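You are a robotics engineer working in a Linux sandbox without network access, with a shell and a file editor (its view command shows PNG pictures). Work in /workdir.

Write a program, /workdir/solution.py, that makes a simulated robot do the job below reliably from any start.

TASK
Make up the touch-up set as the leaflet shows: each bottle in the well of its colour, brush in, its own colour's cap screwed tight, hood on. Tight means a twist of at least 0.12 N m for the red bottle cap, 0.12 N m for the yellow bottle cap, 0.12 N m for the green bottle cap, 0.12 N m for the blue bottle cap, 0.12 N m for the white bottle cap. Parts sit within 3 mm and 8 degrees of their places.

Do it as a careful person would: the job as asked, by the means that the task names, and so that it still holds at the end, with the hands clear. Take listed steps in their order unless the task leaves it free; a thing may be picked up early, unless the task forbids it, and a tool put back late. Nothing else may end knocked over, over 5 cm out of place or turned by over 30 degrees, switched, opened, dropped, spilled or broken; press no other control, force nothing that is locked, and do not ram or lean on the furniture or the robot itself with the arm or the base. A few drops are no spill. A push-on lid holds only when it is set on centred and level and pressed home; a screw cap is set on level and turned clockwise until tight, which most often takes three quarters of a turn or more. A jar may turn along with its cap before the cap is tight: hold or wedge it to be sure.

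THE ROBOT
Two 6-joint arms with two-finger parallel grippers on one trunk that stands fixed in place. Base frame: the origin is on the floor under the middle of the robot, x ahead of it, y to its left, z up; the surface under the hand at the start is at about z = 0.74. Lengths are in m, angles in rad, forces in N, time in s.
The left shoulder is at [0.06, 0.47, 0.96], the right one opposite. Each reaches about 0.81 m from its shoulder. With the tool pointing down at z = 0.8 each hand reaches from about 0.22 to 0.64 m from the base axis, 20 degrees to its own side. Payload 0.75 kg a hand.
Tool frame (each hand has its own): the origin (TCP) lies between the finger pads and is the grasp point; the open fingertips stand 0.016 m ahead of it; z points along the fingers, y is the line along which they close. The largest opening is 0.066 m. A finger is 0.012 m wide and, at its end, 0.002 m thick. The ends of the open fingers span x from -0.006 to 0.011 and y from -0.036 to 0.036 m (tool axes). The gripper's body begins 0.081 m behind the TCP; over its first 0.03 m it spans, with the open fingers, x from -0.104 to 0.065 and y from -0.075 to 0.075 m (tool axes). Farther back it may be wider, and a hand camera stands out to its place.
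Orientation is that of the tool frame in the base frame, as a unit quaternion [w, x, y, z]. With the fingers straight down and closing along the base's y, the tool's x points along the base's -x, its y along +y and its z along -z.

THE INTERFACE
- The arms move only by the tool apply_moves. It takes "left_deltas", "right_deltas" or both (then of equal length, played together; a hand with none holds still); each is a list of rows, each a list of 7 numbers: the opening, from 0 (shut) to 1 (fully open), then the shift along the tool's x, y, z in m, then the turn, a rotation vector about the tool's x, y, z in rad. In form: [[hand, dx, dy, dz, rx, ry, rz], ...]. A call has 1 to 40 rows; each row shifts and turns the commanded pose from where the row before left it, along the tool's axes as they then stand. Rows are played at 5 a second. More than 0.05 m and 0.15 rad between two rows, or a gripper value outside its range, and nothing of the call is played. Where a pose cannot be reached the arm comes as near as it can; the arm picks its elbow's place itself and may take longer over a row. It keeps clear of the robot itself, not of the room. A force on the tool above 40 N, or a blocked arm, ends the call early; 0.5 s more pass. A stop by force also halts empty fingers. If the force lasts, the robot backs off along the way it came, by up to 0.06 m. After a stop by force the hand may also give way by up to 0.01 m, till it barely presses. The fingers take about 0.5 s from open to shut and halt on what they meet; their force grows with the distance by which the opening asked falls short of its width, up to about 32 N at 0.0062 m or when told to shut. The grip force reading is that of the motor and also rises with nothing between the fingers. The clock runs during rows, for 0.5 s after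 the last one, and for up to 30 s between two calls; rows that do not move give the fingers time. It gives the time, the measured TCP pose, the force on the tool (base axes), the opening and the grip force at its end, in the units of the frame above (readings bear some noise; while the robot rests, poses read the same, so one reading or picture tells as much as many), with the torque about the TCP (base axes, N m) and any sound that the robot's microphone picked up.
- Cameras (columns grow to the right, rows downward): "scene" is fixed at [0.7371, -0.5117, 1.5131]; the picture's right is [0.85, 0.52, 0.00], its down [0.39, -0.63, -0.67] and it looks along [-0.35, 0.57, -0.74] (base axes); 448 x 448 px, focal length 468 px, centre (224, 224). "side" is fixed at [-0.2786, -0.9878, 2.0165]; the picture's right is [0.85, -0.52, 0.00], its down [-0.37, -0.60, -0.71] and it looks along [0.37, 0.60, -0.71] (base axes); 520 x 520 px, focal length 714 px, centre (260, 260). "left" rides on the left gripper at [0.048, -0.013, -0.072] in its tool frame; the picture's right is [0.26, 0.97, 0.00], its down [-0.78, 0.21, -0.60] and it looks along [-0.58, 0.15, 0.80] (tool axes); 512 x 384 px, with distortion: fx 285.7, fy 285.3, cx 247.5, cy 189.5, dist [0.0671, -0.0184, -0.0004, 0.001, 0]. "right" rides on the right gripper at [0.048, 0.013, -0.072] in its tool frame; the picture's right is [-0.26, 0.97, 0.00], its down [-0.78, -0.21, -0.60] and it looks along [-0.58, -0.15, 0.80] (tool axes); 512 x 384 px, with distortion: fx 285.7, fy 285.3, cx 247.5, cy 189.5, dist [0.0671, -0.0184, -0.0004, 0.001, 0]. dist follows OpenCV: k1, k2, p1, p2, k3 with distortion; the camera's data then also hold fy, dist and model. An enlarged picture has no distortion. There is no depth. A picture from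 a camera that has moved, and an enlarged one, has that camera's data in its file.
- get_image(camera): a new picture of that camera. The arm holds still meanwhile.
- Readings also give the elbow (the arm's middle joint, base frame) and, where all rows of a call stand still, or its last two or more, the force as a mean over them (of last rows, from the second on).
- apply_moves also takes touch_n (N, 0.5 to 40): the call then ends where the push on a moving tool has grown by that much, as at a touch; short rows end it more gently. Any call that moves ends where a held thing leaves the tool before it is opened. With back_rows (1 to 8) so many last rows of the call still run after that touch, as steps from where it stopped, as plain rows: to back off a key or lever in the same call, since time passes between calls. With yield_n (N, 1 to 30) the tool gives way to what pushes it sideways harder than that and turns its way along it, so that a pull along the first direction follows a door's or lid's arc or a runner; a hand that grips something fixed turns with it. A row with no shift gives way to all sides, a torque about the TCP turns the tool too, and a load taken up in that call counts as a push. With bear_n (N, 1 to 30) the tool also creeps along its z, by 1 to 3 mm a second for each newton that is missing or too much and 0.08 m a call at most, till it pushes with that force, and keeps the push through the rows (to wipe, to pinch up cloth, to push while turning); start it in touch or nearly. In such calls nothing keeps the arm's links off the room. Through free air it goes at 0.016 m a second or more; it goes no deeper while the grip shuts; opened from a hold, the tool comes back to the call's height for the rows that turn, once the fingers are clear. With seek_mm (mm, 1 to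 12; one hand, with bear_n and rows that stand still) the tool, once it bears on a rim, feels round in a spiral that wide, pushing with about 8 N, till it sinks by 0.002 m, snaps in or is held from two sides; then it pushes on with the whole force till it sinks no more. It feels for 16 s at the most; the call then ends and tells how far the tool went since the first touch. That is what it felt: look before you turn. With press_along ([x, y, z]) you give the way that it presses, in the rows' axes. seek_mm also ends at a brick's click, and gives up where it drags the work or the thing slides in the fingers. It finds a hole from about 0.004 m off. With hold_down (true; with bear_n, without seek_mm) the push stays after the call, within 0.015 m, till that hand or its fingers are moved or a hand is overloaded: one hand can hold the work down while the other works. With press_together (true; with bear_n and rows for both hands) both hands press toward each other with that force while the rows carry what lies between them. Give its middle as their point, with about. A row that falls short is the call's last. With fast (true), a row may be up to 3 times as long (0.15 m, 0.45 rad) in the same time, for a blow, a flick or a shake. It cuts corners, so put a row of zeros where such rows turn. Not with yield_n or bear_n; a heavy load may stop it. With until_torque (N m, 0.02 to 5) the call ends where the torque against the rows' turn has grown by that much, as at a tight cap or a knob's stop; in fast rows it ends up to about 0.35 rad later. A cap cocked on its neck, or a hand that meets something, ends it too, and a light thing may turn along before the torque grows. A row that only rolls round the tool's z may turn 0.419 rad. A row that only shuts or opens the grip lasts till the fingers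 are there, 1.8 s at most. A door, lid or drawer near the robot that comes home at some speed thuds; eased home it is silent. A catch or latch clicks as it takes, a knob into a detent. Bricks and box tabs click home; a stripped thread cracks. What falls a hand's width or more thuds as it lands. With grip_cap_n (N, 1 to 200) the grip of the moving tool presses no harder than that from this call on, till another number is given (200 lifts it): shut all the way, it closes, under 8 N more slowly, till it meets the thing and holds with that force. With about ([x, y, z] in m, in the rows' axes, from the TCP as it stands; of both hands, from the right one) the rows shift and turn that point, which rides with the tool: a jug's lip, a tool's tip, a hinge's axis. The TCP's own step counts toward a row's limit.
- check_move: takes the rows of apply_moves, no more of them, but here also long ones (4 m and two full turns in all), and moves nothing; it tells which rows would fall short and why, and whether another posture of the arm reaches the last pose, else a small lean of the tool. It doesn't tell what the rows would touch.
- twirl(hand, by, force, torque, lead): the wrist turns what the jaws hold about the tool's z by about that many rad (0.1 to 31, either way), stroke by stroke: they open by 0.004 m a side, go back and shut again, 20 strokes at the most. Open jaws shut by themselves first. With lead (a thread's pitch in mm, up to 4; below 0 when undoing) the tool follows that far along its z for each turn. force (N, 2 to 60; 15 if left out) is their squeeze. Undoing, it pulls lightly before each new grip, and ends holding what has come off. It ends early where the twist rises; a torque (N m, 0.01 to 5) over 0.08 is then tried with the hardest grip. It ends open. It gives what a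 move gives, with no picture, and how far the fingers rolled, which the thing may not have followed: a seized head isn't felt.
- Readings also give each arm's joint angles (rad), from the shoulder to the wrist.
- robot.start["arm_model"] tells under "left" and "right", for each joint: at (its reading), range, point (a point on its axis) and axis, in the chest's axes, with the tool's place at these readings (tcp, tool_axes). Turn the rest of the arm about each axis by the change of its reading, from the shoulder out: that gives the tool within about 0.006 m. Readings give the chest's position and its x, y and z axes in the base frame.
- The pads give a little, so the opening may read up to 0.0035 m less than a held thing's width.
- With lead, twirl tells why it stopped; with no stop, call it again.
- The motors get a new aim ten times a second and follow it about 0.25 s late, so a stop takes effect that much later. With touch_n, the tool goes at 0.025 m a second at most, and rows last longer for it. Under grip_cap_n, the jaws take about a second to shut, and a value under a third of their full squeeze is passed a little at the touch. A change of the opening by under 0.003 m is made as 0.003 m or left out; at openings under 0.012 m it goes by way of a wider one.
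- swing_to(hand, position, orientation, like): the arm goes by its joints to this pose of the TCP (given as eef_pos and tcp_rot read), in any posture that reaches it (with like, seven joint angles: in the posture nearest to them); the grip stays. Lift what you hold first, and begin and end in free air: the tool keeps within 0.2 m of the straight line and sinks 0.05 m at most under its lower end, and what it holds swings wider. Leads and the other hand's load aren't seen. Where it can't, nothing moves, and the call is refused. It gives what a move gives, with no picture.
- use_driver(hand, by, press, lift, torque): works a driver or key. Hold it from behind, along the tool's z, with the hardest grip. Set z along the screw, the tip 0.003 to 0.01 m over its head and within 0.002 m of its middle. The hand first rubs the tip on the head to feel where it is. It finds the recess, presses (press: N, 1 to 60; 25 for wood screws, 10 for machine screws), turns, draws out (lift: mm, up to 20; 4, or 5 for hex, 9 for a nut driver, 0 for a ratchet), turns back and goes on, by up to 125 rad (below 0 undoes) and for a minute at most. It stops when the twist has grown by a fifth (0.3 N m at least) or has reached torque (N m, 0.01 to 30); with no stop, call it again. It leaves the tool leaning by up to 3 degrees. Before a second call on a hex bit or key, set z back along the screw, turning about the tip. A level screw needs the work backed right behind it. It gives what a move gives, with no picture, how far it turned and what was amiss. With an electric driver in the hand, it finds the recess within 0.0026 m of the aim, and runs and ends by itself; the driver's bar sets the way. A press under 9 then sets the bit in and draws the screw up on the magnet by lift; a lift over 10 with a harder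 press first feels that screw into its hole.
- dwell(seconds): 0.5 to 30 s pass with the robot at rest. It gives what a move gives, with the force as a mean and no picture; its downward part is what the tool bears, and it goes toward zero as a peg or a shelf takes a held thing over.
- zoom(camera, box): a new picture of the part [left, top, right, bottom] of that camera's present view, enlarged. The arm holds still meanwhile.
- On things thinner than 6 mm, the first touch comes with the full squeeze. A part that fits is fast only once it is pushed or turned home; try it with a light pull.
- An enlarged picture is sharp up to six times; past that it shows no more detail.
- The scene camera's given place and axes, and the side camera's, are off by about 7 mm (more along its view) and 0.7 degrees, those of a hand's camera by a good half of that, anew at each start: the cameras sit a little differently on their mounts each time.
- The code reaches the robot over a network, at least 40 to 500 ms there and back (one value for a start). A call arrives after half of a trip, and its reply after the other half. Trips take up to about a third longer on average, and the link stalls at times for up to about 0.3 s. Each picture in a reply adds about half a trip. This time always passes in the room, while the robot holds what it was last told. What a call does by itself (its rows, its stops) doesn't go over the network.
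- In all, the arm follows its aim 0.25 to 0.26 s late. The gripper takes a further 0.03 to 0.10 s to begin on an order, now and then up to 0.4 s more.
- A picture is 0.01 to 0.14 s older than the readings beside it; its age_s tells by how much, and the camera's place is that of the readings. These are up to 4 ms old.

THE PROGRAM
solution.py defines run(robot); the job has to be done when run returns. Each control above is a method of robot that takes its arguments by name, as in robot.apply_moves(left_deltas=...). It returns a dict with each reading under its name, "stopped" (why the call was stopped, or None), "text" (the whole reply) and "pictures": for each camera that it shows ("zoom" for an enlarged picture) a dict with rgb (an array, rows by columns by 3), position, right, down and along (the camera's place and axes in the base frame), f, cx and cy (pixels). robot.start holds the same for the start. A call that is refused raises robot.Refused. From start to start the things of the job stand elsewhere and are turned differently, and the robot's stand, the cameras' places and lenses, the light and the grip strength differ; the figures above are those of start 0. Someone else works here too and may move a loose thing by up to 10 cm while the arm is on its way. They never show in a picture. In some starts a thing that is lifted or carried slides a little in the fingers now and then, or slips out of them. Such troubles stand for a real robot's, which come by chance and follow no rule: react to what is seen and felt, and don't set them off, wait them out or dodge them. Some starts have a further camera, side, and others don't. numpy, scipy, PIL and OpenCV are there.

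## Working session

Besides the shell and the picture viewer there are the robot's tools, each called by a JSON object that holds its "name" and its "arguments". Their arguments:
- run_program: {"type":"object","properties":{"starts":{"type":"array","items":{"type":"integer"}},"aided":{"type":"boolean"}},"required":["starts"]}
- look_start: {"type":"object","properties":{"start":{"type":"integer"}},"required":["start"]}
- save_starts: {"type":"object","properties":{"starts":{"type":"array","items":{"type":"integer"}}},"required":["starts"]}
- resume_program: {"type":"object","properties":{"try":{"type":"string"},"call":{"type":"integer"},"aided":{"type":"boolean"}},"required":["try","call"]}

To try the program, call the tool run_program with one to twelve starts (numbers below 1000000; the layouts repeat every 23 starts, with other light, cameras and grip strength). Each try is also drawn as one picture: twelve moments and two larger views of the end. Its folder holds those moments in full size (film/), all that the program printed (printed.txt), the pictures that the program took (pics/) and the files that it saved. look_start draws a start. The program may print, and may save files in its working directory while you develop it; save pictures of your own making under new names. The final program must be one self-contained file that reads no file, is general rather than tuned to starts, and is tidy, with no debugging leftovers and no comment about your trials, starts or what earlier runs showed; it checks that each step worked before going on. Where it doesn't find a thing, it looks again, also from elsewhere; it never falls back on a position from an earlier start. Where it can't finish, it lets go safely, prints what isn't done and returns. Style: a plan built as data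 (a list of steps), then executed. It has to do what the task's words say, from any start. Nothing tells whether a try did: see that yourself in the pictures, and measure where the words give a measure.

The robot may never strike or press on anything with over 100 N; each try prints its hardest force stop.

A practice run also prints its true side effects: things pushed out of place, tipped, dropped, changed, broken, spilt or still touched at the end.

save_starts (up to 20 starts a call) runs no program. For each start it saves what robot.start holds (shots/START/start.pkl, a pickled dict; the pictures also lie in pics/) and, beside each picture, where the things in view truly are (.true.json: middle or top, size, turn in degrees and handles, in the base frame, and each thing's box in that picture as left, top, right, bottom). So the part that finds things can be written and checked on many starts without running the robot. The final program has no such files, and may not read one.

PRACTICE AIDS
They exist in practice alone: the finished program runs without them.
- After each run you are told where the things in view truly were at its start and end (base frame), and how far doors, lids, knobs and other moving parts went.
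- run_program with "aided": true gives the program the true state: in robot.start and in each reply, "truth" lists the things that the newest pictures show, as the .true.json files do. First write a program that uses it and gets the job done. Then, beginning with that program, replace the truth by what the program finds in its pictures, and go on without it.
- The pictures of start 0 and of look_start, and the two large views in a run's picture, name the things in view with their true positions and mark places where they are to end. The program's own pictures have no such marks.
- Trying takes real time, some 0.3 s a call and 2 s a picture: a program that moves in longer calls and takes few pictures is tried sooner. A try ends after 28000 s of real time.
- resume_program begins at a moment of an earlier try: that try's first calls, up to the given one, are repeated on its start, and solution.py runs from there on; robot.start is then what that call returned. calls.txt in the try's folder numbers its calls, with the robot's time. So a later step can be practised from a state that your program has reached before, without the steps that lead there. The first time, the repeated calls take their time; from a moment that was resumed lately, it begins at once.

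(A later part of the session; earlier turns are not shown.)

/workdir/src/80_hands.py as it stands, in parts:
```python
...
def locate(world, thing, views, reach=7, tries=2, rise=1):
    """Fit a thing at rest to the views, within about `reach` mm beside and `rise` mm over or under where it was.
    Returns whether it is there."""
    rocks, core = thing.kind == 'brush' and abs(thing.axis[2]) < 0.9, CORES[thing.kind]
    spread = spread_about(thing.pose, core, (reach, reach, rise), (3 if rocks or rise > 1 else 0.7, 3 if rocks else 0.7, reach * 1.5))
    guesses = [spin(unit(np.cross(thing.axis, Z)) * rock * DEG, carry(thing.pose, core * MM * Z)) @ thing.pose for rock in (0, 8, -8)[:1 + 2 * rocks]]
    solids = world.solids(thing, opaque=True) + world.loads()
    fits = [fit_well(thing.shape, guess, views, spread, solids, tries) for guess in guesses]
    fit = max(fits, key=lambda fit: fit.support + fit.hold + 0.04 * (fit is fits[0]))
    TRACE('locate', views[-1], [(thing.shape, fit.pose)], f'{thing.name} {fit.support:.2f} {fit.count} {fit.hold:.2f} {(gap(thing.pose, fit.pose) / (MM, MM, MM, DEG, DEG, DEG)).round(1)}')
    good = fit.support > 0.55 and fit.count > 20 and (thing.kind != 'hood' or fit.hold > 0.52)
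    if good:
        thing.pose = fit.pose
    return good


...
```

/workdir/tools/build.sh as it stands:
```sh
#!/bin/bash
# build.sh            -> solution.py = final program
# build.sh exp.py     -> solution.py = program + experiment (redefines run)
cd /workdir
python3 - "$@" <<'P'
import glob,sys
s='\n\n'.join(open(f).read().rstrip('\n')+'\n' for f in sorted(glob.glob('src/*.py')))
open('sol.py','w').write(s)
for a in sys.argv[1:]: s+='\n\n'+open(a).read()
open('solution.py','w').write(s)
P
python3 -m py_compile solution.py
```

```bash
cd /workdir; grep -v -E "pic [0-9]+ (tray|fixed)|     (red|blue|green|white|yellow|brush)" runs/032*/log.txt | cut -c1-200 | head -120
```

```text
[663 1435s cpu1] CYCLE 0
[663 1435s cpu1] step hood on
[663 1435s cpu1] plan hood 13.0 left w50 tilt38>37 to [0.48  0.03  0.813] checks 4
[667 1446s cpu2] pic 2 locate hood 0.94 116 0.91 [ 0.1  0.6  0.1  0.   0.1 -0.2] | true-est [ 4.8  1.1 -0.2] yaw -90 tilt 0
[669 1450s cpu2] at grip [ 1.7  0.3  0.1  0.3 -0.2 -0.1]
[670 1451s cpu2] take hood width 49.6 of 50.0 open 66
[673 1455s cpu3] pic 3 load hood 0.95 114 1 [-0. -0. -0. -0. -0. -0.] | true-est [ 4.7 -0.4 -0.7] yaw -90 tilt 1
[675 1460s cpu3] steer z 30 miss [-0.8 -0.7 -2.4] F [ 0.9 -1.2  0.5]
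[676 1461s cpu3] steer z 17 miss [-0.9 -0.4  0.4] F [-1.6  1.   5.7]
[685 1482s cpu4] pic 5 locate hood 0.90 317 0.87 [-0.1 -6.1  9.3  3.   0.  -0.2] | true-est [ 5.   2.4 -0.3] yaw -90 tilt 4
[685 1482s cpu4] TROUBLE hood on: the hood is not in its place
[693 1503s cpu4] pic 6 locate hood 0.91 286 0.87 [-0.1 -6.3  9.2  2.8  0.1 -0.2] | true-est [ 5.   2.6 -0.2] yaw -90 tilt 4
[693 1503s cpu4] pic 7 locate hood 0.90 285 0.87 [-0.   0.6  0.   0.9  0.   0.3] | true-est [ 5.1  2.  -0.2] yaw -90 tilt 4
[741 1600s cpu27] survey tray [480.2  29.6 782. ] -0.4 missing []
[741 1600s cpu27]     hood None [480.  24. 822.] axis [ 0.   -0.06  1.  ] true-est [ 5.1  2.  -0.2] yaw -90 tilt 4
[741 1600s cpu27] step hood on
[741 1600s cpu27] plan hood 11.4 left w50 tilt23>22 to [0.48  0.03  0.813] checks 4
[744 1615s cpu28] pic 31 locate hood 0.65 111 0.51 [ 0.1  1.   0.2 -0.  -0.  -0.1] | true-est [ 4.9  1.  -0.4] yaw -90 tilt 4
[746 1620s cpu29] pic 32 locate hood 0.64 111 0.51 [ 0.2  1.   0.2 -0.  -0.  -0.1] | true-est [ 4.9  1.  -0.4] yaw -90 tilt 4
[746 1620s cpu29] TROUBLE hood on: the hood is not where it was
[753 1638s cpu31] pic 33 locate hood 0.79 279 0.35 [ 0.2 -6.4  8.   1.1  0.  -1.1] | true-est [4.7 2.8 1. ] yaw -90 tilt 4
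[753 1638s cpu32] pic 34 locate hood 0.88 280 0.68 [-0.3 -6.4  9.1  1.9 -0.  -0.9] | true-est [ 5.1  2.8 -0.1] yaw -90 tilt 4
[800 1736s cpu52] survey tray [480.3  29.7 782. ] -0.38 missing []
[800 1736s cpu52]     hood None [480.  23. 822.] axis [-0.   -0.03  1.  ] true-est [ 5.1  2.8 -0.1] yaw -90 tilt 4
[800 1736s cpu52] step hood on
[800 1736s cpu52] plan hood 11.4 left w50 tilt23>22 to [0.48  0.03  0.813] checks 4
[803 1750s cpu54] pic 57 locate hood 0.69 111 0.57 [ 0.3  0.6 -0.1  0.  -0.   0.6] | true-est [ 4.8  2.2 -0. ] yaw -90 tilt 4
[805 1754s cpu54] at grip [-0.8 -0.  -0.1  0.2  0.1 -0.2]
[806 1756s cpu54] take hood width 49.8 of 50.0 open 66
[807 1758s cpu54] STOPPED apply_moves stopped in row 5 (left hand): the held thing left the tool; the commanded pose is now the measured one
[807 1758s cpu54] TROUBLE hood on: the left arm stopped: stopped in row 5 (left hand): the held thing left the tool; the commanded pose is now the measured one
[817 1779s cpu55] pic 58 locate hood 0.66 282 0.21 [  0.3 -11.7   5.3  -1.1   0.2  -1.8] | true-est [4.4 2.  3.7] yaw -90 tilt 4
[817 1779s cpu55] pic 59 locate hood 0.93 283 0.90 [ -1.  -12.1   9.    2.6   0.   -0.4] | true-est [5.7 2.4 0. ] yaw -90 tilt 4
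[864 1875s cpu74] survey tray [480.   29.6 782. ] -0.39 missing []
[864 1875s cpu74]     hood None [479.  18. 822.] axis [ 0.   -0.05  1.  ] true-est [5.7 2.4 0. ] yaw -90 tilt 4
[864 1875s cpu74] step hood on
[864 1875s cpu75] plan hood 11.5 left w50 tilt23>22 to [0.48  0.03  0.813] checks 4
[867 1888s cpu76] pic 82 locate hood 0.69 110 0.57 [ 0.3  0.5  0.  -0.  -0.   0.3] | true-est [5.4 1.9 0. ] yaw -90 tilt 4
[869 1893s cpu76] at grip [-1.3 -0.3  0.2 -0.   0.3  0.1]
[870 1894s cpu76] take hood width 49.6 of 50.0 open 66
[873 1898s cpu76] pic 83 load hood 0.67 150 2 [ 0.  0. -0.  0. -0.  0.] | true-est [ 5.5  0.5 -0.2] yaw -90 tilt 2
[875 1902s cpu77] steer z 40 miss [-2.4  1.  -2.6] F [ 0.9 -0.7  0.6]
[876 1902s cpu77] pic 85 load hood 0.66 150 2 [ 0. -0.  0. -0. -0. -0.] | true-est [5.2 1.5 0. ] yaw -90 tilt 2
[877 1904s cpu77] steer z 38 miss [-0.8  1.3 -3.3] F [  7.6 -10.8  -3.3]
[878 1905s cpu77] steer z 29 miss [-0.1  1.2 -2.3] F [  6.4 -11.3  -4. ]
[879 1906s cpu77] steer z 19 miss [-1.  -1.1  0.5] F [0.1 1.2 0.3]
[880 1908s cpu77] steer z 19 miss [-3.8 -1.8 -4.4] F [-7.6  8.3 -0.5]
[881 1910s cpu77] steer z 12 miss [-4.  -2.3 -2.7] F [-8.8 10.2 -1.8]
[882 1911s cpu77] steer z -1 miss [1.7 0.4 0.9] F [ 1.4 -5.3 11.3]
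[891 1932s cpu78] pic 86 locate hood 0.78 320 0.72 [ 1.4  0.4  0.4  0.1 -0.   0.4] | true-est [ 5.6  1.  -0.4] yaw -90 tilt 0
[891 1932s cpu78] plan hood 13.0 left w50 tilt37>38 to [0.565 0.028 0.801] checks 4
[895 1944s cpu79] pic 88 locate hood 0.79 113 0.68 [-0.2  0.4 -0.  -0.   0.  -0.1] | true-est [ 5.7  0.6 -0.4] yaw -90 tilt 0
[897 1948s cpu79] at grip [-0.8  0.5 -1.1  0.   0.1 -0.1]
[898 1949s cpu79] take hood width 49.6 of 50.0 open 66
[901 1954s cpu80] pic 89 load hood 0.95 112 1 [-0.  0. -0.  0.  0. -0.] | true-est [4.2 0.9 0.3] yaw -90 tilt 0
[903 1957s cpu80] down [ 1.   1.1  0.4  0.2 -0.1 -0.1]
[905 1960s cpu80] CYCLE 1
[905 1960s cpu80] step hood on
[905 1960s cpu80] plan hood 13.0 left w50 tilt38>37 to [0.48  0.03  0.813] checks 4
[908 1962s cpu81] pic 91 locate hood 0.91 112 0.86 [-0.7  0.8  0.2 -0.   0.1 -0.2] | true-est [ 4.6  1.  -0.2] yaw -90 tilt 0
[910 1966s cpu81] at grip [-0.7  1.1 -0.8  0.4  0.3 -0. ]
[911 1967s cpu81] take hood width 49.6 of 50.0 open 66
[914 1971s cpu81] pic 92 load hood 0.98 112 1 [ 0. -0. -0.  0.  0. -0.] | true-est [ 5.4  0.  -0.9] yaw -90 tilt 1
[916 1976s cpu82] steer z 30 miss [-0.6  0.4 -1.4] F [-0.5 -1.4  1.2]
[917 1977s cpu82] steer z 17 miss [0.9 0.1 1.4] F [ 0.3 -1.   5.3]
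[926 1997s cpu83] pic 94 locate hood 0.85 320 0.84 [15.5  3.2 18.3 -0.5  0.1  1. ] | true-est [ 2.2  0.9 -0.3] yaw -90 tilt 5
[926 1997s cpu83] TROUBLE hood on: the hood is not in its place
[934 2019s cpu84] pic 95 locate hood 0.25 287 0.18 [-0.9 -0.5  4.8 -0.   0.   0.7] | true-est [18.6  4.7 13.2] yaw -90 tilt 5
[934 2019s cpu84] pic 96 locate hood 0.94 281 0.92 [16.   3.2 17.3 -0.6  0.2  0.7] | true-est [1.6 1.  0.7] yaw -90 tilt 5
[981 2112s cpu101] survey tray [481.   29.9 782. ] -0.21 missing []
[981 2112s cpu101]     hood None [496.  33. 830.] axis [0.   0.01 1.  ] true-est [1.6 1.  0.7] yaw -90 tilt 5
[981 2112s cpu101] step hood on
[981 2112s cpu101] plan hood 11.4 left w50 tilt22>22 to [0.481 0.03  0.813] checks 4
[984 2126s cpu102] pic 119 locate hood 0.84 111 0.76 [ 1.   0.6  0.1 -0.   0.  -0.3] | true-est [0.7 0.4 0.6] yaw -90 tilt 5
[986 2130s cpu102] at grip [-0.6  0.1 -0.4  0.2  0.  -0.3]
[987 2132s cpu102] take hood width 49.6 of 50.0 open 66
[990 2136s cpu102] pic 120 load hood 0.64 136 2 [ 0. -0.  0. -0. -0.  0.] | true-est [ 0.6 -0.8  0.6] yaw -90 tilt 6
[992 2140s cpu103] steer z 40 miss [-1.4 -1.2  0.2] F [ 1.2 -0.9  0.7]
[993 2140s cpu104] pic 122 load hood 0.55 144 2 [-0.  0. -0. -0. -0.  0.] | true-est [ 1.   0.2 -0.3] yaw -90 tilt 5
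[994 2142s cpu104] steer z 38 miss [ 0.7  1.6 -5.4] F [  9.9 -11.   -3.5]
[995 2144s cpu104] steer z 29 miss [ 1.4  1.7 -0.4] F [  8.8 -10.4  -3.2]
[996 2145s cpu104] steer z 18 miss [2.3 3.1 3.6] F [-0.5  5.6  2.5]
[997 2146s cpu104] steer z 18 miss [-0.8 -1.  -1.1] F [-5.8  8.2 -1.9]
[998 2148s cpu104] steer z 11 miss [ 2.9 -1.7  6.9] F [-6.9  7.9  2.9]
[999 2150s cpu104] steer z -1 miss [ 3.3 -1.9  2.4] F [ 5.3 -4.5 10.9]
[1008 2170s cpu104] pic 123 locate hood 0.82 320 0.78 [-2.5 -0.8  0.2 -0.1 -0.   0.1] | true-est [ 5.5  1.  -0.2] yaw -90 tilt 0
[1009 2174s cpu104] END rss 296
```

```bash
cd /workdir; grep -H -E "locate hood" runs/028*/log.txt | cut -c6-170 | sed 's/\/log.txt//'
```

```text
028_start230:[570 1231s cpu254] pic 123 locate hood 1.00 118 1.00 [ 1.5 -1.6 -0.9  0.  -0.1  0.2] | true-est [-4.2  7.8  0.3] yaw -90 tilt 0
028_start230:[588 1253s cpu255] pic 127 locate hood 1.00 113 1.00 [ 1.2 -2.  -0.  -0.  -0.   0.3] | true-est [-4.1  7.4  0. ] yaw -90 tilt 0
028_start233:[539 1144s cpu240] pic 120 locate hood 1.00 124 1.00 [ 0.6 -0.4 -0.7 -0.  -0.1 -0. ] | true-est [3.  3.  0.4] yaw -90 tilt 0
028_start233:[557 1166s cpu240] pic 124 locate hood 1.00 123 1.00 [-0.3 -0.2 -0.2  0.  -0.1 -0.2] | true-est [2.9 2.9 0.2] yaw -90 tilt 0
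028_start235:[634 1443s cpu336] pic 140 locate hood 0.92 122 0.89 [ 1.9 -1.5 -0.2 -0.  -0.   0. ] | true-est [ 1.6  4.9 -0.7] yaw -90 tilt 0
028_start235:[652 1467s cpu337] pic 144 locate hood 0.74 124 0.63 [ 0.1 -0.9  0.2  0.  -0.   0.5] | true-est [ 1.7  4.5 -0.2] yaw -90 tilt 0
028_start238:[596 1264s cpu247] pic 139 locate hood 1.00 117 1.00 [-0.5  0.7 -0.6  0.  -0.1 -0. ] | true-est [ 0.9 -1.6  0.3] yaw -90 tilt 0
028_start238:[614 1286s cpu248] pic 143 locate hood 1.00 115 1.00 [-0.4  2.  -0.1 -0.  -0.   0.4] | true-est [ 0.8 -2.2  0.1] yaw -90 tilt 0
028_start239:[557 1253s cpu205] pic 121 locate hood 1.00 113 1.00 [ 1.9  0.5 -0.7  0.  -0.2  0.1] | true-est [-0.4 -4.2 -0. ] yaw -90 tilt 0
028_start239:[586 1291s cpu207] pic 128 locate hood 0.98 110 0.92 [ 1.  -0.8  0.2 -0.   0.   0.1] | true-est [-0.3 -3.9 -0.2] yaw -90 tilt 0
028_start241:[666 1446s cpu209] pic 169 locate hood 0.98 117 0.97 [ 0.5  1.4  0.1  0.   0.1 -0.2] | true-est [ 4.5  0.3 -0.2] yaw -90 tilt 0
028_start241:[684 1472s cpu210] pic 173 locate hood 0.85 99 0.46 [ 4.5 -0.5  0.5 -0.   0.3 -0.8] | true-est [ 0.4 -0.3 17.4] yaw -91 tilt 0
028_start244:[559 1200s cpu192] pic 119 locate hood 1.00 108 1.00 [ 1.3 -0.9 -0.6  0.  -0.3 -0.1] | true-est [ 1.9  0.9 -0.5] yaw -90 tilt 0
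028_start244:[577 1223s cpu193] pic 123 locate hood 0.99 106 0.94 [-0.  -1.1  0.2 -0.  -0.   0.4] | true-est [ 2.9  0.5 -0.2] yaw -90 tilt 0
028_start245:[549 1150s cpu181] pic 114 locate hood 1.00 114 1.00 [ 1.4 -1.2 -1.2  0.4  0.1 -0. ] | true-est [1.6 6.4 0.7] yaw 179 tilt 0
028_start245:[562 1172s cpu182] pic 116 locate hood 1.00 121 1.00 [ 0.9 -0.5 -1.6 -0.  -0.1 -0.6] | true-est [1.6 4.5 1.1] yaw 90 tilt 0
028_start245:[580 1195s cpu183] pic 120 locate hood 1.00 121 1.00 [ 0.9 -1.1 -0.2  0.  -0.1  0. ] | true-est [-1.1  6.6  0.2] yaw 90 tilt 0
028_start246:[574 1178s cpu184] pic 124 locate hood 1.00 112 1.00 [-0.4  1.2 -0.2  0.  -0.1 -0.1] | true-est [-0.1 -3.9 -0.3] yaw -90 tilt 0
028_start246:[592 1200s cpu186] pic 128 locate hood 1.00 115 1.00 [-0.6  2.1  0.1 -0.  -0.   0. ] | true-est [ 0.3 -3.6 -0.1] yaw -90 tilt 0
028_start247:[613 1351s cpu243] pic 140 locate hood 0.82 110 0.78 [ 2.6 28.4 -0.2 -0.   0.  -1.6] | true-est [-1.3  1.4 -0. ] yaw -92 tilt 0
028_start247:[615 1359s cpu243] pic 141 locate hood 1.00 112 1.00 [-0.   0.6 -0.3  0.  -0.1 -0.6] | true-est [-1.2  0.8  0.3] yaw -92 tilt 0
028_start247:[633 1385s cpu245] pic 145 locate hood 0.60 94 0.46 [ 0.9 -0.3  0.1 -0.  -0.  -0.5] | true-est [-1.   0.6 -0.1] yaw -90 tilt 0
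028_start249:[582 1292s cpu260] pic 123 locate hood 0.91 116 0.87 [ 2.6 -0.2 -0.3 -0.1 -0.   0.1] | true-est [-10.2  -0.9  -0.4] yaw 90 tilt 0
028_start249:[600 1314s cpu260] pic 127 locate hood 1.00 121 1.00 [-0.   1.3 -0.2  0.1 -0.1 -0.1] | true-est [-8.7 -1.2  0.2] yaw 90 tilt 0
028_start250:[586 1192s cpu177] pic 126 locate hood 0.78 117 0.73 [ 1.1  0.2 -0.3 -0.   0.  -0.1] | true-est [-6.1 -0.7 -0.2] yaw -90 tilt 0
028_start250:[626 1240s cpu180] pic 136 locate hood 0.77 121 0.70 [-0.5 -0.1 -0.2 -0.  -0.   0.2] | true-est [-5.8 -0.5  0.2] yaw -90 tilt 0
```

```bash
cd /workdir; python3 - <<'P'
s=open('src/80_hands.py').read()
old="(thing.kind != 'hood' or fit.hold > 0.52)"
new="(rise == 1 or fit.hold > 0.52)"
assert old in s
open('src/80_hands.py','w').write(s.replace(old,new))
P
rm -rf /tmp/src_033; cp -r src /tmp/src_033; tools/build.sh tools/trace.py; df -h /workdir | tail -1; du -sh runs | tail -1
```

```text
/dev/vda        252G  7.4G   74G  10% /
4.3G	runs
```

{"name": "run_program", "arguments": {"starts": [231,232,234,236,237,240,242,243,248,251,252,258], "aided": true}}

```text
start 231: the program ran to its end; ended at 1467 s after 578 calls; force stops 0; side effects: none; picture: runs/033_start231/film.png
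truly, at the start (base frame, m): red touch-up bottle middle [0.309, 0.334, 0.78], turned 152.0 degrees; brush insert middle [0.412, 0.357, 0.76], turned 59.0 degrees; yellow touch-up bottle middle [0.396, 0.234, 0.78], turned 54.0 degrees; brush insert middle [0.289, 0.072, 0.755], turned -103.0 degrees; green touch-up bottle middle [0.584, 0.346, 0.78], turned 100.0 degrees; brush insert middle [0.442, -0.092, 0.76], turned 124.0 degrees; blue touch-up bottle middle [0.512, 0.39, 0.78], turned 36.0 degrees; brush insert middle [0.523, -0.089, 0.76], turned 122.0 degrees; white touch-up bottle middle [0.286, 0.233, 0.78], turned 8.0 degrees; brush insert middle [0.343, 0.197, 0.76], turned 151.0 degrees; clear hood middle [0.57, 0.08, 0.801], turned -90.0 degrees; red bottle cap middle [0.541, -0.267, 0.765], turned -20.0 degrees; yellow bottle cap middle [0.533, -0.187, 0.765], turned 146.0 degrees; green bottle cap middle [0.542, -0.129, 0.765], turned -13.0 degrees; blue bottle cap middle [0.305, -0.083, 0.765], turned -4.0 degrees; white bottle cap middle [0.32, 0.006, 0.765], turned 89.0 degrees
truly, at the end (base frame, m): red touch-up bottle middle [0.484, 0.181, 0.792], turned -91.0 degrees; brush insert middle [0.483, 0.032, 0.806], turned 90.0 degrees; yellow touch-up bottle middle [0.484, 0.131, 0.792], turned -89.0 degrees; brush insert middle [0.484, -0.019, 0.806], turned 153.0 degrees; green touch-up bottle middle [0.484, 0.081, 0.792], turned -91.0 degrees; brush insert middle [0.485, 0.132, 0.806], turned 52.0 degrees; blue touch-up bottle middle [0.484, 0.031, 0.792], turned -90.0 degrees; brush insert middle [0.485, 0.181, 0.806], turned 55.0 degrees; white touch-up bottle middle [0.483, -0.019, 0.792], turned -89.0 degrees; brush insert middle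 [0.484, 0.082, 0.806], turned 82.0 degrees; clear hood middle [0.484, 0.082, 0.813], turned -90.0 degrees; red bottle cap middle [0.484, 0.181, 0.824], turned -29.0 degrees; yellow bottle cap middle [0.484, 0.131, 0.824], turned 116.0 degrees; green bottle cap middle [0.484, 0.081, 0.824], turned -128.0 degrees; blue bottle cap middle [0.484, 0.031, 0.824], turned -25.0 degrees; white bottle cap middle [0.483, -0.019, 0.824], turned 2.0 degrees
All done.

start 232: the program ran to its end; ended at 1344 s after 639 calls; force stops 0; side effects: none; picture: runs/033_start232/film.png
truly, at the start (base frame, m): red touch-up bottle middle [0.434, 0.253, 0.78], turned 26.0 degrees; brush insert middle [0.552, 0.481, 0.748], turned 168.0 degrees; yellow touch-up bottle middle [0.561, 0.335, 0.78], turned -118.0 degrees; brush insert middle [0.451, -0.127, 0.76], turned 164.0 degrees; green touch-up bottle middle [0.381, 0.086, 0.78], turned -115.0 degrees; brush insert middle [0.42, -0.141, 0.76], turned -2.0 degrees; blue touch-up bottle middle [0.591, 0.234, 0.78], turned 167.0 degrees; brush insert middle [0.359, 0.306, 0.76], turned 34.0 degrees; white touch-up bottle middle [0.642, 0.291, 0.78], turned -50.0 degrees; brush insert middle [0.367, 0.039, 0.76], turned -161.0 degrees; clear hood middle [0.619, 0.019, 0.801], turned 91.0 degrees; red bottle cap middle [0.51, -0.35, 0.753], turned -1.0 degrees; yellow bottle cap middle [0.356, -0.205, 0.765], turned -95.0 degrees; green bottle cap middle [0.365, -0.25, 0.765], turned 125.0 degrees; blue bottle cap middle [0.58, -0.288, 0.765], turned -22.0 degrees; white bottle cap middle [0.446, -0.25, 0.765], turned -41.0 degrees
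truly, at the end (base frame, m): red touch-up bottle middle [0.535, 0.131, 0.792], turned -89.0 degrees; brush insert middle [0.534, -0.02, 0.806], turned -135.0 degrees; yellow touch-up bottle middle [0.535, 0.081, 0.792], turned -89.0 degrees; brush insert middle [0.535, 0.131, 0.806], turned 87.0 degrees; green touch-up bottle middle [0.535, 0.03, 0.792], turned -90.0 degrees; blue touch-up bottle middle [0.535, -0.019, 0.792], turned -91.0 degrees; brush insert middle [0.535, 0.08, 0.806], turned 59.0 degrees; white touch-up bottle middle [0.535, -0.07, 0.792], turned -90.0 degrees; brush insert middle [0.535, -0.069, 0.806], turned 30.0 degrees; clear hood middle [0.535, 0.03, 0.813], turned 90.0 degrees; red bottle cap middle [0.535, 0.131, 0.824], turned 23.0 degrees; yellow bottle cap middle [0.535, 0.081, 0.824], turned 140.0 degrees; green bottle cap middle [0.535, 0.03, 0.824], turned -49.0 degrees; blue bottle cap middle [0.535, -0.019, 0.824], turned -136.0 degrees; white bottle cap middle [0.535, -0.07, 0.824], turned -122.0 degrees
All done.

start 234: the program ran to its end; ended at 1328 s after 625 calls; force stops 0; side effects: none; picture: runs/033_start234/film.png
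truly, at the start (base frame, m): red touch-up bottle middle [0.353, 0.16, 0.78], turned 28.0 degrees; brush insert middle [0.328, -0.021, 0.76], turned -54.0 degrees; yellow touch-up bottle middle [0.541, 0.229, 0.78], turned -32.0 degrees; brush insert middle [0.345, 0.21, 0.76], turned 87.0 degrees; green touch-up bottle middle [0.462, 0.219, 0.78], turned -47.0 degrees; brush insert middle [0.432, 0.138, 0.762], turned -119.0 degrees; blue touch-up bottle middle [0.342, 0.376, 0.78], turned -22.0 degrees; brush insert middle [0.314, -0.214, 0.76], turned 59.0 degrees; white touch-up bottle middle [0.286, 0.134, 0.78], turned -123.0 degrees; brush insert middle [0.415, 0.192, 0.76], turned 40.0 degrees; clear hood middle [0.562, 0.063, 0.801], turned -94.0 degrees; red bottle cap middle [0.572, -0.258, 0.765], turned 140.0 degrees; yellow bottle cap middle [0.291, -0.131, 0.765], turned 35.0 degrees; green bottle cap middle [0.306, -0.264, 0.765], turned -67.0 degrees; blue bottle cap middle [0.526, -0.262, 0.765], turned -102.0 degrees; white bottle cap middle [0.419, -0.271, 0.765], turned 28.0 degrees
truly, at the end (base frame, m): red touch-up bottle middle [0.486, 0.13, 0.792], turned -88.0 degrees; yellow touch-up bottle middle [0.485, 0.08, 0.792], turned -90.0 degrees; brush insert middle [0.485, 0.031, 0.806], turned 23.0 degrees; green touch-up bottle middle [0.485, 0.031, 0.792], turned -90.0 degrees; brush insert middle [0.486, 0.13, 0.806], turned 107.0 degrees; blue touch-up bottle middle [0.485, -0.02, 0.792], turned -90.0 degrees; brush insert middle [0.485, -0.019, 0.806], turned 156.0 degrees; white touch-up bottle middle [0.484, -0.07, 0.792], turned -90.0 degrees; brush insert middle [0.485, -0.07, 0.806], turned 75.0 degrees; clear hood middle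 [0.486, 0.03, 0.813], turned -90.0 degrees; red bottle cap middle [0.486, 0.13, 0.824], turned 67.0 degrees; yellow bottle cap middle [0.485, 0.08, 0.824], turned -57.0 degrees; green bottle cap middle [0.485, 0.031, 0.824], turned 38.0 degrees; blue bottle cap middle [0.485, -0.02, 0.824], turned -141.0 degrees; white bottle cap middle [0.484, -0.07, 0.824], turned -17.0 degrees
All done.

start 236: the program ran to its end; ended at 1510 s after 766 calls; force stops 0; side effects: none; picture: runs/033_start236/film.png
truly, at the start (base frame, m): red touch-up bottle middle [0.482, 0.292, 0.78], turned 69.0 degrees; brush insert middle [0.486, -0.116, 0.76], turned -98.0 degrees; yellow touch-up bottle middle [0.688, 0.23, 0.78], turned 163.0 degrees; brush insert middle [0.367, 0.268, 0.767], turned -128.0 degrees; green touch-up bottle middle [0.642, 0.308, 0.78], turned -4.0 degrees; brush insert middle [0.5, 0.153, 0.76], turned 73.0 degrees; blue touch-up bottle middle [0.421, 0.369, 0.78], turned -21.0 degrees; brush insert middle [0.521, -0.301, 0.76], turned 32.0 degrees; white touch-up bottle middle [0.577, 0.371, 0.78], turned -84.0 degrees; brush insert middle [0.602, -0.213, 0.76], turned -35.0 degrees; clear hood middle [0.67, 0.03, 0.801], turned -90.0 degrees; red bottle cap middle [0.478, -0.184, 0.765], turned 8.0 degrees; yellow bottle cap middle [0.427, -0.117, 0.765], turned 47.0 degrees; green bottle cap middle [0.617, -0.146, 0.765], turned 144.0 degrees; blue bottle cap middle [0.431, 0.042, 0.765], turned -24.0 degrees; white bottle cap middle [0.566, -0.326, 0.765], turned -45.0 degrees
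truly, at the end (base frame, m): red touch-up bottle middle [0.585, 0.131, 0.792], turned -91.0 degrees; brush insert middle [0.586, -0.018, 0.806], turned -171.0 degrees; yellow touch-up bottle middle [0.585, 0.08, 0.792], turned -90.0 degrees; brush insert middle [0.585, 0.131, 0.806], turned -59.0 degrees; green touch-up bottle middle [0.585, 0.031, 0.792], turned -90.0 degrees; brush insert middle [0.586, -0.07, 0.806], turned 155.0 degrees; blue touch-up bottle middle [0.585, -0.019, 0.792], turned -90.0 degrees; brush insert middle [0.584, 0.08, 0.806], turned 21.0 degrees; white touch-up bottle middle [0.585, -0.07, 0.792], turned -91.0 degrees; brush insert middle [0.585, 0.032, 0.806], turned 106.0 degrees; clear hood middle [0.585, 0.031, 0.813], turned -90.0 degrees; red bottle cap middle [0.585, 0.131, 0.824], turned -92.0 degrees; yellow bottle cap middle [0.585, 0.08, 0.824], turned -51.0 degrees; green bottle cap middle [0.585, 0.031, 0.824], turned 74.0 degrees; blue bottle cap middle [0.585, -0.019, 0.824], turned -97.0 degrees; white bottle cap middle [0.585, -0.07, 0.824], turned 42.0 degrees
All done.

start 237: the program ran to its end; ended at 1510 s after 614 calls; force stops 0; side effects: none; picture: runs/033_start237/film.png
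truly, at the start (base frame, m): red touch-up bottle middle [0.418, 0.23, 0.78], turned 0.0 degrees; brush insert middle [0.517, 0.362, 0.76], turned 112.0 degrees; yellow touch-up bottle middle [0.291, 0.137, 0.78], turned -105.0 degrees; brush insert middle [0.434, 0.059, 0.76], turned 7.0 degrees; green touch-up bottle middle [0.57, 0.325, 0.78], turned 128.0 degrees; brush insert middle [0.537, 0.271, 0.76], turned -147.0 degrees; blue touch-up bottle middle [0.454, 0.279, 0.78], turned 158.0 degrees; brush insert middle [0.278, -0.095, 0.752], turned 54.0 degrees; white touch-up bottle middle [0.329, 0.3, 0.78], turned -147.0 degrees; brush insert middle [0.424, 0.162, 0.76], turned 157.0 degrees; clear hood middle [0.57, 0.03, 0.801], turned -90.0 degrees; red bottle cap middle [0.348, -0.296, 0.765], turned 10.0 degrees; yellow bottle cap middle [0.435, -0.22, 0.765], turned -155.0 degrees; green bottle cap middle [0.321, 0.039, 0.765], turned 16.0 degrees; blue bottle cap middle [0.52, -0.242, 0.765], turned -51.0 degrees; white bottle cap middle [0.327, -0.226, 0.765], turned 94.0 degrees
truly, at the end (base frame, m): red touch-up bottle middle [0.486, 0.131, 0.792], turned -90.0 degrees; brush insert middle [0.487, 0.081, 0.806], turned 100.0 degrees; yellow touch-up bottle middle [0.486, 0.081, 0.792], turned -90.0 degrees; brush insert middle [0.486, 0.13, 0.806], turned 79.0 degrees; green touch-up bottle middle [0.485, 0.03, 0.792], turned -90.0 degrees; brush insert middle [0.484, -0.02, 0.806], turned 52.0 degrees; blue touch-up bottle middle [0.485, -0.02, 0.792], turned -91.0 degrees; brush insert middle [0.484, -0.07, 0.806], turned -101.0 degrees; white touch-up bottle middle [0.484, -0.07, 0.792], turned -90.0 degrees; brush insert middle [0.486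, 0.032, 0.806], turned -13.0 degrees; clear hood middle [0.486, 0.03, 0.813], turned -90.0 degrees; red bottle cap middle [0.486, 0.131, 0.824], turned 2.0 degrees; yellow bottle cap middle [0.486, 0.081, 0.824], turned 48.0 degrees; green bottle cap middle [0.485, 0.03, 0.824], turned -43.0 degrees; blue bottle cap middle [0.485, -0.02, 0.824], turned -100.0 degrees; white bottle cap middle [0.484, -0.07, 0.824], turned 58.0 degrees
All done.

start 240: the program ran to its end; ended at 1373 s after 639 calls; force stops 0; side effects: none; picture: runs/033_start240/film.png
truly, at the start (base frame, m): red touch-up bottle middle [0.292, 0.109, 0.78], turned -14.0 degrees; brush insert middle [0.36, -0.208, 0.76], turned -165.0 degrees; yellow touch-up bottle middle [0.321, 0.162, 0.78], turned -117.0 degrees; brush insert middle [0.393, 0.285, 0.76], turned 131.0 degrees; green touch-up bottle middle [0.306, 0.309, 0.78], turned -75.0 degrees; brush insert middle [0.459, -0.243, 0.76], turned -35.0 degrees; blue touch-up bottle middle [0.395, 0.358, 0.78], turned 118.0 degrees; brush insert middle [0.316, 0.237, 0.76], turned -95.0 degrees; white touch-up bottle middle [0.422, 0.136, 0.78], turned 80.0 degrees; brush insert middle [0.559, 0.209, 0.76], turned 29.0 degrees; clear hood middle [0.57, 0.03, 0.801], turned -90.0 degrees; red bottle cap middle [0.395, -0.158, 0.765], turned 1.0 degrees; yellow bottle cap middle [0.45, -0.284, 0.765], turned 101.0 degrees; green bottle cap middle [0.336, 0.029, 0.765], turned -136.0 degrees; blue bottle cap middle [0.323, -0.278, 0.765], turned -180.0 degrees; white bottle cap middle [0.53, -0.206, 0.765], turned -77.0 degrees
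truly, at the end (base frame, m): red touch-up bottle middle [0.484, 0.131, 0.792], turned -88.0 degrees; brush insert middle [0.485, -0.019, 0.806], turned -150.0 degrees; yellow touch-up bottle middle [0.484, 0.081, 0.792], turned -90.0 degrees; brush insert middle [0.484, 0.032, 0.806], turned 36.0 degrees; green touch-up bottle middle [0.484, 0.031, 0.792], turned -91.0 degrees; brush insert middle [0.485, -0.07, 0.806], turned 103.0 degrees; blue touch-up bottle middle [0.484, -0.019, 0.792], turned -90.0 degrees; brush insert middle [0.483, 0.082, 0.806], turned 61.0 degrees; white touch-up bottle middle [0.484, -0.069, 0.792], turned -90.0 degrees; brush insert middle [0.485, 0.131, 0.806], turned 140.0 degrees; clear hood middle [0.485, 0.032, 0.813], turned -90.0 degrees; red bottle cap middle [0.484, 0.131, 0.824], turned -3.0 degrees; yellow bottle cap middle [0.484, 0.081, 0.824], turned -51.0 degrees; green bottle cap middle [0.484, 0.031, 0.824], turned 134.0 degrees; blue bottle cap middle [0.484, -0.019, 0.824], turned 47.0 degrees; white bottle cap middle [0.484, -0.069, 0.824], turned -130.0 degrees
a brush into the white bottle: missed the brush
All done.

start 242: the program ran to its end; ended at 1329 s after 575 calls; force stops 0; side effects: none; picture: runs/033_start242/film.png
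truly, at the start (base frame, m): red touch-up bottle middle [0.294, 0.139, 0.78], turned 94.0 degrees; brush insert middle [0.424, -0.093, 0.76], turned -141.0 degrees; yellow touch-up bottle middle [0.518, 0.334, 0.78], turned 105.0 degrees; brush insert middle [0.558, 0.265, 0.76], turned 174.0 degrees; green touch-up bottle middle [0.462, 0.293, 0.78], turned 40.0 degrees; brush insert middle [0.344, 0.216, 0.76], turned -172.0 degrees; blue touch-up bottle middle [0.386, 0.201, 0.78], turned -1.0 degrees; brush insert middle [0.293, 0.306, 0.76], turned 156.0 degrees; white touch-up bottle middle [0.34, 0.324, 0.78], turned 46.0 degrees; brush insert middle [0.52, -0.304, 0.76], turned 167.0 degrees; clear hood middle [0.57, 0.03, 0.801], turned -90.0 degrees; red bottle cap middle [0.314, -0.013, 0.765], turned -74.0 degrees; yellow bottle cap middle [0.304, 0.044, 0.765], turned 149.0 degrees; green bottle cap middle [0.326, -0.304, 0.765], turned -107.0 degrees; blue bottle cap middle [0.298, -0.159, 0.765], turned -157.0 degrees; white bottle cap middle [0.38, -0.362, 0.753], turned -179.0 degrees
truly, at the end (base frame, m): red touch-up bottle middle [0.486, 0.132, 0.792], turned -90.0 degrees; brush insert middle [0.487, 0.132, 0.806], turned 82.0 degrees; yellow touch-up bottle middle [0.485, 0.082, 0.792], turned -89.0 degrees; brush insert middle [0.484, -0.018, 0.806], turned 70.0 degrees; green touch-up bottle middle [0.486, 0.031, 0.792], turned -89.0 degrees; brush insert middle [0.485, -0.068, 0.806], turned 91.0 degrees; blue touch-up bottle middle [0.485, -0.018, 0.792], turned -89.0 degrees; brush insert middle [0.486, 0.03, 0.806], turned 61.0 degrees; white touch-up bottle middle [0.485, -0.068, 0.792], turned -90.0 degrees; brush insert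 middle [0.486, 0.081, 0.806], turned 123.0 degrees; clear hood middle [0.486, 0.031, 0.813], turned -90.0 degrees; red bottle cap middle [0.486, 0.132, 0.824], turned -115.0 degrees; yellow bottle cap middle [0.485, 0.082, 0.824], turned 92.0 degrees; green bottle cap middle [0.486, 0.031, 0.824], turned 8.0 degrees; blue bottle cap middle [0.485, -0.018, 0.824], turned -179.0 degrees; white bottle cap middle [0.485, -0.068, 0.824], turned 129.0 degrees
All done.

start 243: the program ran to its end; ended at 1485 s after 611 calls; force stops 0; side effects: none; picture: runs/033_start243/film.png
truly, at the start (base frame, m): red touch-up bottle middle [0.295, 0.092, 0.78], turned -168.0 degrees; brush insert middle [0.296, -0.102, 0.76], turned 94.0 degrees; yellow touch-up bottle middle [0.413, 0.386, 0.78], turned -56.0 degrees; brush insert middle [0.291, 0.261, 0.76], turned 131.0 degrees; green touch-up bottle middle [0.583, 0.303, 0.78], turned -154.0 degrees; brush insert middle [0.311, 0.038, 0.76], turned 28.0 degrees; blue touch-up bottle middle [0.348, 0.334, 0.78], turned -112.0 degrees; brush insert middle [0.39, -0.106, 0.76], turned -23.0 degrees; white touch-up bottle middle [0.478, 0.293, 0.78], turned 81.0 degrees; brush insert middle [0.353, 0.002, 0.76], turned 86.0 degrees; clear hood middle [0.57, 0.03, 0.801], turned -90.0 degrees; red bottle cap middle [0.514, -0.286, 0.765], turned 171.0 degrees; yellow bottle cap middle [0.427, -0.351, 0.753], turned -5.0 degrees; green bottle cap middle [0.331, -0.223, 0.765], turned 52.0 degrees; blue bottle cap middle [0.563, -0.26, 0.765], turned 10.0 degrees; white bottle cap middle [0.42, 0.155, 0.765], turned -61.0 degrees
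truly, at the end (base frame, m): red touch-up bottle middle [0.484, 0.131, 0.792], turned -89.0 degrees; brush insert middle [0.485, -0.019, 0.806], turned 134.0 degrees; yellow touch-up bottle middle [0.485, 0.08, 0.792], turned -90.0 degrees; brush insert middle [0.484, 0.029, 0.806], turned 24.0 degrees; green touch-up bottle middle [0.484, 0.03, 0.792], turned -90.0 degrees; brush insert middle [0.485, -0.069, 0.806], turned 107.0 degrees; blue touch-up bottle middle [0.484, -0.019, 0.792], turned -90.0 degrees; brush insert middle [0.484, 0.082, 0.806], turned 146.0 degrees; white touch-up bottle middle [0.484, -0.069, 0.792], turned -90.0 degrees; brush insert middle [0.484, 0.131, 0.806], turned 56.0 degrees; clear hood middle [0.485, 0.03, 0.813], turned -90.0 degrees; red bottle cap middle [0.484, 0.131, 0.824], turned 130.0 degrees; yellow bottle cap middle [0.485, 0.08, 0.824], turned 55.0 degrees; green bottle cap middle [0.484, 0.03, 0.824], turned -168.0 degrees; blue bottle cap middle [0.484, -0.019, 0.824], turned -31.0 degrees; white bottle cap middle [0.484, -0.069, 0.824], turned -117.0 degrees
green cap screwed tight: the green cap is not where it was
All done.

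start 248: the program ran to its end; ended at 1142 s after 564 calls; force stops 0; side effects: none; picture: runs/033_start248/film.png
truly, at the start (base frame, m): red touch-up bottle middle [0.355, 0.191, 0.78], turned -169.0 degrees; brush insert middle [0.369, 0.261, 0.76], turned -35.0 degrees; yellow touch-up bottle middle [0.307, 0.26, 0.78], turned 165.0 degrees; brush insert middle [0.304, 0.095, 0.76], turned 57.0 degrees; green touch-up bottle middle [0.347, 0.001, 0.78], turned 99.0 degrees; brush insert middle [0.502, -0.177, 0.76], turned -109.0 degrees; blue touch-up bottle middle [0.527, 0.371, 0.78], turned 172.0 degrees; brush insert middle [0.579, 0.218, 0.76], turned 99.0 degrees; white touch-up bottle middle [0.512, 0.299, 0.78], turned 70.0 degrees; brush insert middle [0.56, -0.217, 0.76], turned -131.0 degrees; clear hood middle [0.57, 0.03, 0.801], turned -90.0 degrees; red bottle cap middle [0.378, -0.137, 0.765], turned -7.0 degrees; yellow bottle cap middle [0.421, -0.254, 0.765], turned -90.0 degrees; green bottle cap middle [0.409, -0.325, 0.765], turned 75.0 degrees; blue bottle cap middle [0.555, -0.311, 0.765], turned 114.0 degrees; white bottle cap middle [0.469, -0.32, 0.765], turned -178.0 degrees
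truly, at the end (base frame, m): red touch-up bottle middle [0.484, 0.131, 0.792], turned -87.0 degrees; brush insert middle [0.485, 0.032, 0.806], turned 34.0 degrees; yellow touch-up bottle middle [0.484, 0.081, 0.792], turned -92.0 degrees; brush insert middle [0.484, -0.068, 0.806], turned 58.0 degrees; green touch-up bottle middle [0.484, 0.031, 0.792], turned -89.0 degrees; blue touch-up bottle middle [0.484, -0.018, 0.792], turned -90.0 degrees; brush insert middle [0.485, 0.131, 0.806], turned 97.0 degrees; white touch-up bottle middle [0.483, -0.068, 0.792], turned -90.0 degrees; brush insert middle [0.485, -0.018, 0.806], turned 169.0 degrees; clear hood middle [0.485, 0.03, 0.813], turned -90.0 degrees; red bottle cap middle [0.484, 0.131, 0.824], turned -59.0 degrees; yellow bottle cap middle [0.484, 0.081, 0.824], turned 81.0 degrees; green bottle cap middle [0.484, 0.031, 0.824], turned -122.0 degrees; blue bottle cap middle [0.484, -0.018, 0.824], turned 72.0 degrees; white bottle cap middle [0.483, -0.068, 0.824], turned 139.0 degrees
All done.

start 251: the program ran to its end; ended at 1305 s after 579 calls; force stops 0; side effects: none; picture: runs/033_start251/film.png
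truly, at the start (base frame, m): red touch-up bottle middle [0.523, 0.273, 0.78], turned 120.0 degrees; brush insert middle [0.327, -0.084, 0.76], turned -63.0 degrees; yellow touch-up bottle middle [0.528, 0.38, 0.78], turned 166.0 degrees; brush insert middle [0.345, 0.219, 0.76], turned 110.0 degrees; green touch-up bottle middle [0.323, 0.365, 0.78], turned 171.0 degrees; brush insert middle [0.38, 0.195, 0.76], turned 110.0 degrees; blue touch-up bottle middle [0.289, -0.016, 0.78], turned -74.0 degrees; brush insert middle [0.43, -0.09, 0.762], turned -83.0 degrees; white touch-up bottle middle [0.303, 0.117, 0.78], turned -37.0 degrees; brush insert middle [0.432, 0.127, 0.76], turned -170.0 degrees; clear hood middle [0.57, 0.03, 0.801], turned -90.0 degrees; red bottle cap middle [0.429, -0.229, 0.765], turned -170.0 degrees; yellow bottle cap middle [0.558, -0.206, 0.765], turned 23.0 degrees; green bottle cap middle [0.508, -0.283, 0.765], turned 85.0 degrees; blue bottle cap middle [0.39, -0.153, 0.765], turned 84.0 degrees; white bottle cap middle [0.465, -0.362, 0.753], turned -169.0 degrees
truly, at the end (base frame, m): red touch-up bottle middle [0.487, 0.129, 0.792], turned -89.0 degrees; brush insert middle [0.487, -0.07, 0.806], turned 40.0 degrees; yellow touch-up bottle middle [0.487, 0.078, 0.792], turned -90.0 degrees; brush insert middle [0.488, 0.028, 0.806], turned 30.0 degrees; green touch-up bottle middle [0.487, 0.028, 0.792], turned -90.0 degrees; brush insert middle [0.485, -0.021, 0.806], turned 91.0 degrees; blue touch-up bottle middle [0.486, -0.022, 0.792], turned -90.0 degrees; brush insert middle [0.486, 0.128, 0.806], turned 66.0 degrees; white touch-up bottle middle [0.486, -0.071, 0.792], turned -90.0 degrees; brush insert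 middle [0.488, 0.077, 0.806], turned -32.0 degrees; clear hood middle [0.487, 0.028, 0.813], turned -90.0 degrees; red bottle cap middle [0.487, 0.129, 0.824], turned 172.0 degrees; yellow bottle cap middle [0.487, 0.078, 0.824], turned -69.0 degrees; green bottle cap middle [0.487, 0.028, 0.824], turned -93.0 degrees; blue bottle cap middle [0.486, -0.022, 0.824], turned -5.0 degrees; white bottle cap middle [0.486, -0.071, 0.824], turned -138.0 degrees
All done.

start 252: the program ran to its end; ended at 1664 s after 789 calls; force stops 0; side effects: none; picture: runs/033_start252/film.png
truly, at the start (base frame, m): red touch-up bottle middle [0.476, 0.426, 0.78], turned -67.0 degrees; brush insert middle [0.538, 0.401, 0.76], turned 76.0 degrees; yellow touch-up bottle middle [0.434, 0.36, 0.78], turned 18.0 degrees; brush insert middle [0.416, -0.095, 0.76], turned -105.0 degrees; green touch-up bottle middle [0.644, 0.374, 0.78], turned -112.0 degrees; brush insert middle [0.444, 0.125, 0.76], turned 123.0 degrees; blue touch-up bottle middle [0.433, 0.219, 0.78], turned 110.0 degrees; brush insert middle [0.388, -0.157, 0.755], turned -75.0 degrees; white touch-up bottle middle [0.655, 0.269, 0.78], turned -55.0 degrees; brush insert middle [0.48, -0.263, 0.76], turned 166.0 degrees; clear hood middle [0.67, 0.08, 0.801], turned -90.0 degrees; red bottle cap middle [0.398, 0.003, 0.765], turned -36.0 degrees; yellow bottle cap middle [0.6, -0.131, 0.765], turned -20.0 degrees; green bottle cap middle [0.396, -0.054, 0.765], turned -153.0 degrees; blue bottle cap middle [0.427, -0.151, 0.765], turned 87.0 degrees; white bottle cap middle [0.621, -0.274, 0.765], turned -144.0 degrees
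truly, at the end (base frame, m): red touch-up bottle middle [0.585, 0.181, 0.792], turned -90.0 degrees; brush insert middle [0.585, 0.132, 0.806], turned 4.0 degrees; yellow touch-up bottle middle [0.585, 0.131, 0.792], turned -89.0 degrees; brush insert middle [0.584, -0.018, 0.806], turned 169.0 degrees; green touch-up bottle middle [0.585, 0.082, 0.792], turned -90.0 degrees; brush insert middle [0.584, 0.181, 0.806], turned 52.0 degrees; blue touch-up bottle middle [0.585, 0.032, 0.792], turned -90.0 degrees; white touch-up bottle middle [0.584, -0.019, 0.792], turned -89.0 degrees; brush insert middle [0.585, 0.083, 0.806], turned 134.0 degrees; clear hood middle [0.586, 0.08, 0.813], turned -90.0 degrees; red bottle cap middle [0.585, 0.181, 0.824], turned -79.0 degrees; yellow bottle cap middle [0.585, 0.131, 0.824], turned -46.0 degrees; green bottle cap middle [0.585, 0.082, 0.824], turned 173.0 degrees; blue bottle cap middle [0.585, 0.032, 0.824], turned -3.0 degrees; white bottle cap middle [0.584, -0.019, 0.824], turned 92.0 degrees
red bottle into its well: the left arm stopped on its way: stopped in row 6 (left hand): the held thing left the tool; the commanded pose is now the measured one
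All done.

start 258: the program ran to its end; ended at 1358 s after 636 calls; force stops 0; side effects: none; picture: runs/033_start258/film.png
truly, at the start (base frame, m): red touch-up bottle middle [0.547, 0.44, 0.78], turned 33.0 degrees; brush insert middle [0.457, 0.095, 0.76], turned 119.0 degrees; yellow touch-up bottle middle [0.563, 0.313, 0.78], turned -3.0 degrees; brush insert middle [0.379, 0.031, 0.76], turned 149.0 degrees; green touch-up bottle middle [0.379, 0.485, 0.78], turned 119.0 degrees; brush insert middle [0.613, 0.383, 0.76], turned 43.0 degrees; blue touch-up bottle middle [0.351, 0.129, 0.78], turned -68.0 degrees; brush insert middle [0.371, 0.181, 0.76], turned 130.0 degrees; white touch-up bottle middle [0.391, 0.299, 0.78], turned 58.0 degrees; brush insert middle [0.614, -0.108, 0.76], turned 89.0 degrees; clear hood middle [0.62, 0.13, 0.801], turned -90.0 degrees; red bottle cap middle [0.457, -0.263, 0.753], turned -180.0 degrees; yellow bottle cap middle [0.36, -0.026, 0.765], turned 38.0 degrees; green bottle cap middle [0.453, -0.039, 0.765], turned 154.0 degrees; blue bottle cap middle [0.536, -0.258, 0.753], turned 0.0 degrees; white bottle cap middle [0.406, -0.155, 0.765], turned 30.0 degrees
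truly, at the end (base frame, m): red touch-up bottle middle [0.535, 0.231, 0.792], turned -88.0 degrees; brush insert middle [0.535, 0.231, 0.806], turned 32.0 degrees; yellow touch-up bottle middle [0.535, 0.181, 0.792], turned -89.0 degrees; brush insert middle [0.536, 0.18, 0.806], turned 83.0 degrees; green touch-up bottle middle [0.535, 0.131, 0.792], turned -89.0 degrees; brush insert middle [0.535, 0.131, 0.806], turned 89.0 degrees; blue touch-up bottle middle [0.535, 0.081, 0.792], turned -90.0 degrees; brush insert middle [0.534, 0.08, 0.806], turned 85.0 degrees; white touch-up bottle middle [0.535, 0.03, 0.792], turned -90.0 degrees; brush insert middle [0.535, 0.03, 0.806], turned 55.0 degrees; clear hood middle [0.536, 0.131, 0.813], turned -90.0 degrees; red bottle cap middle [0.535, 0.231, 0.824], turned 83.0 degrees; yellow bottle cap middle [0.535, 0.181, 0.824], turned 4.0 degrees; green bottle cap middle [0.535, 0.131, 0.824], turned 93.0 degrees; blue bottle cap middle [0.535, 0.081, 0.824], turned 48.0 degrees; white bottle cap middle [0.535, 0.03, 0.824], turned -137.0 degrees
All done.
```

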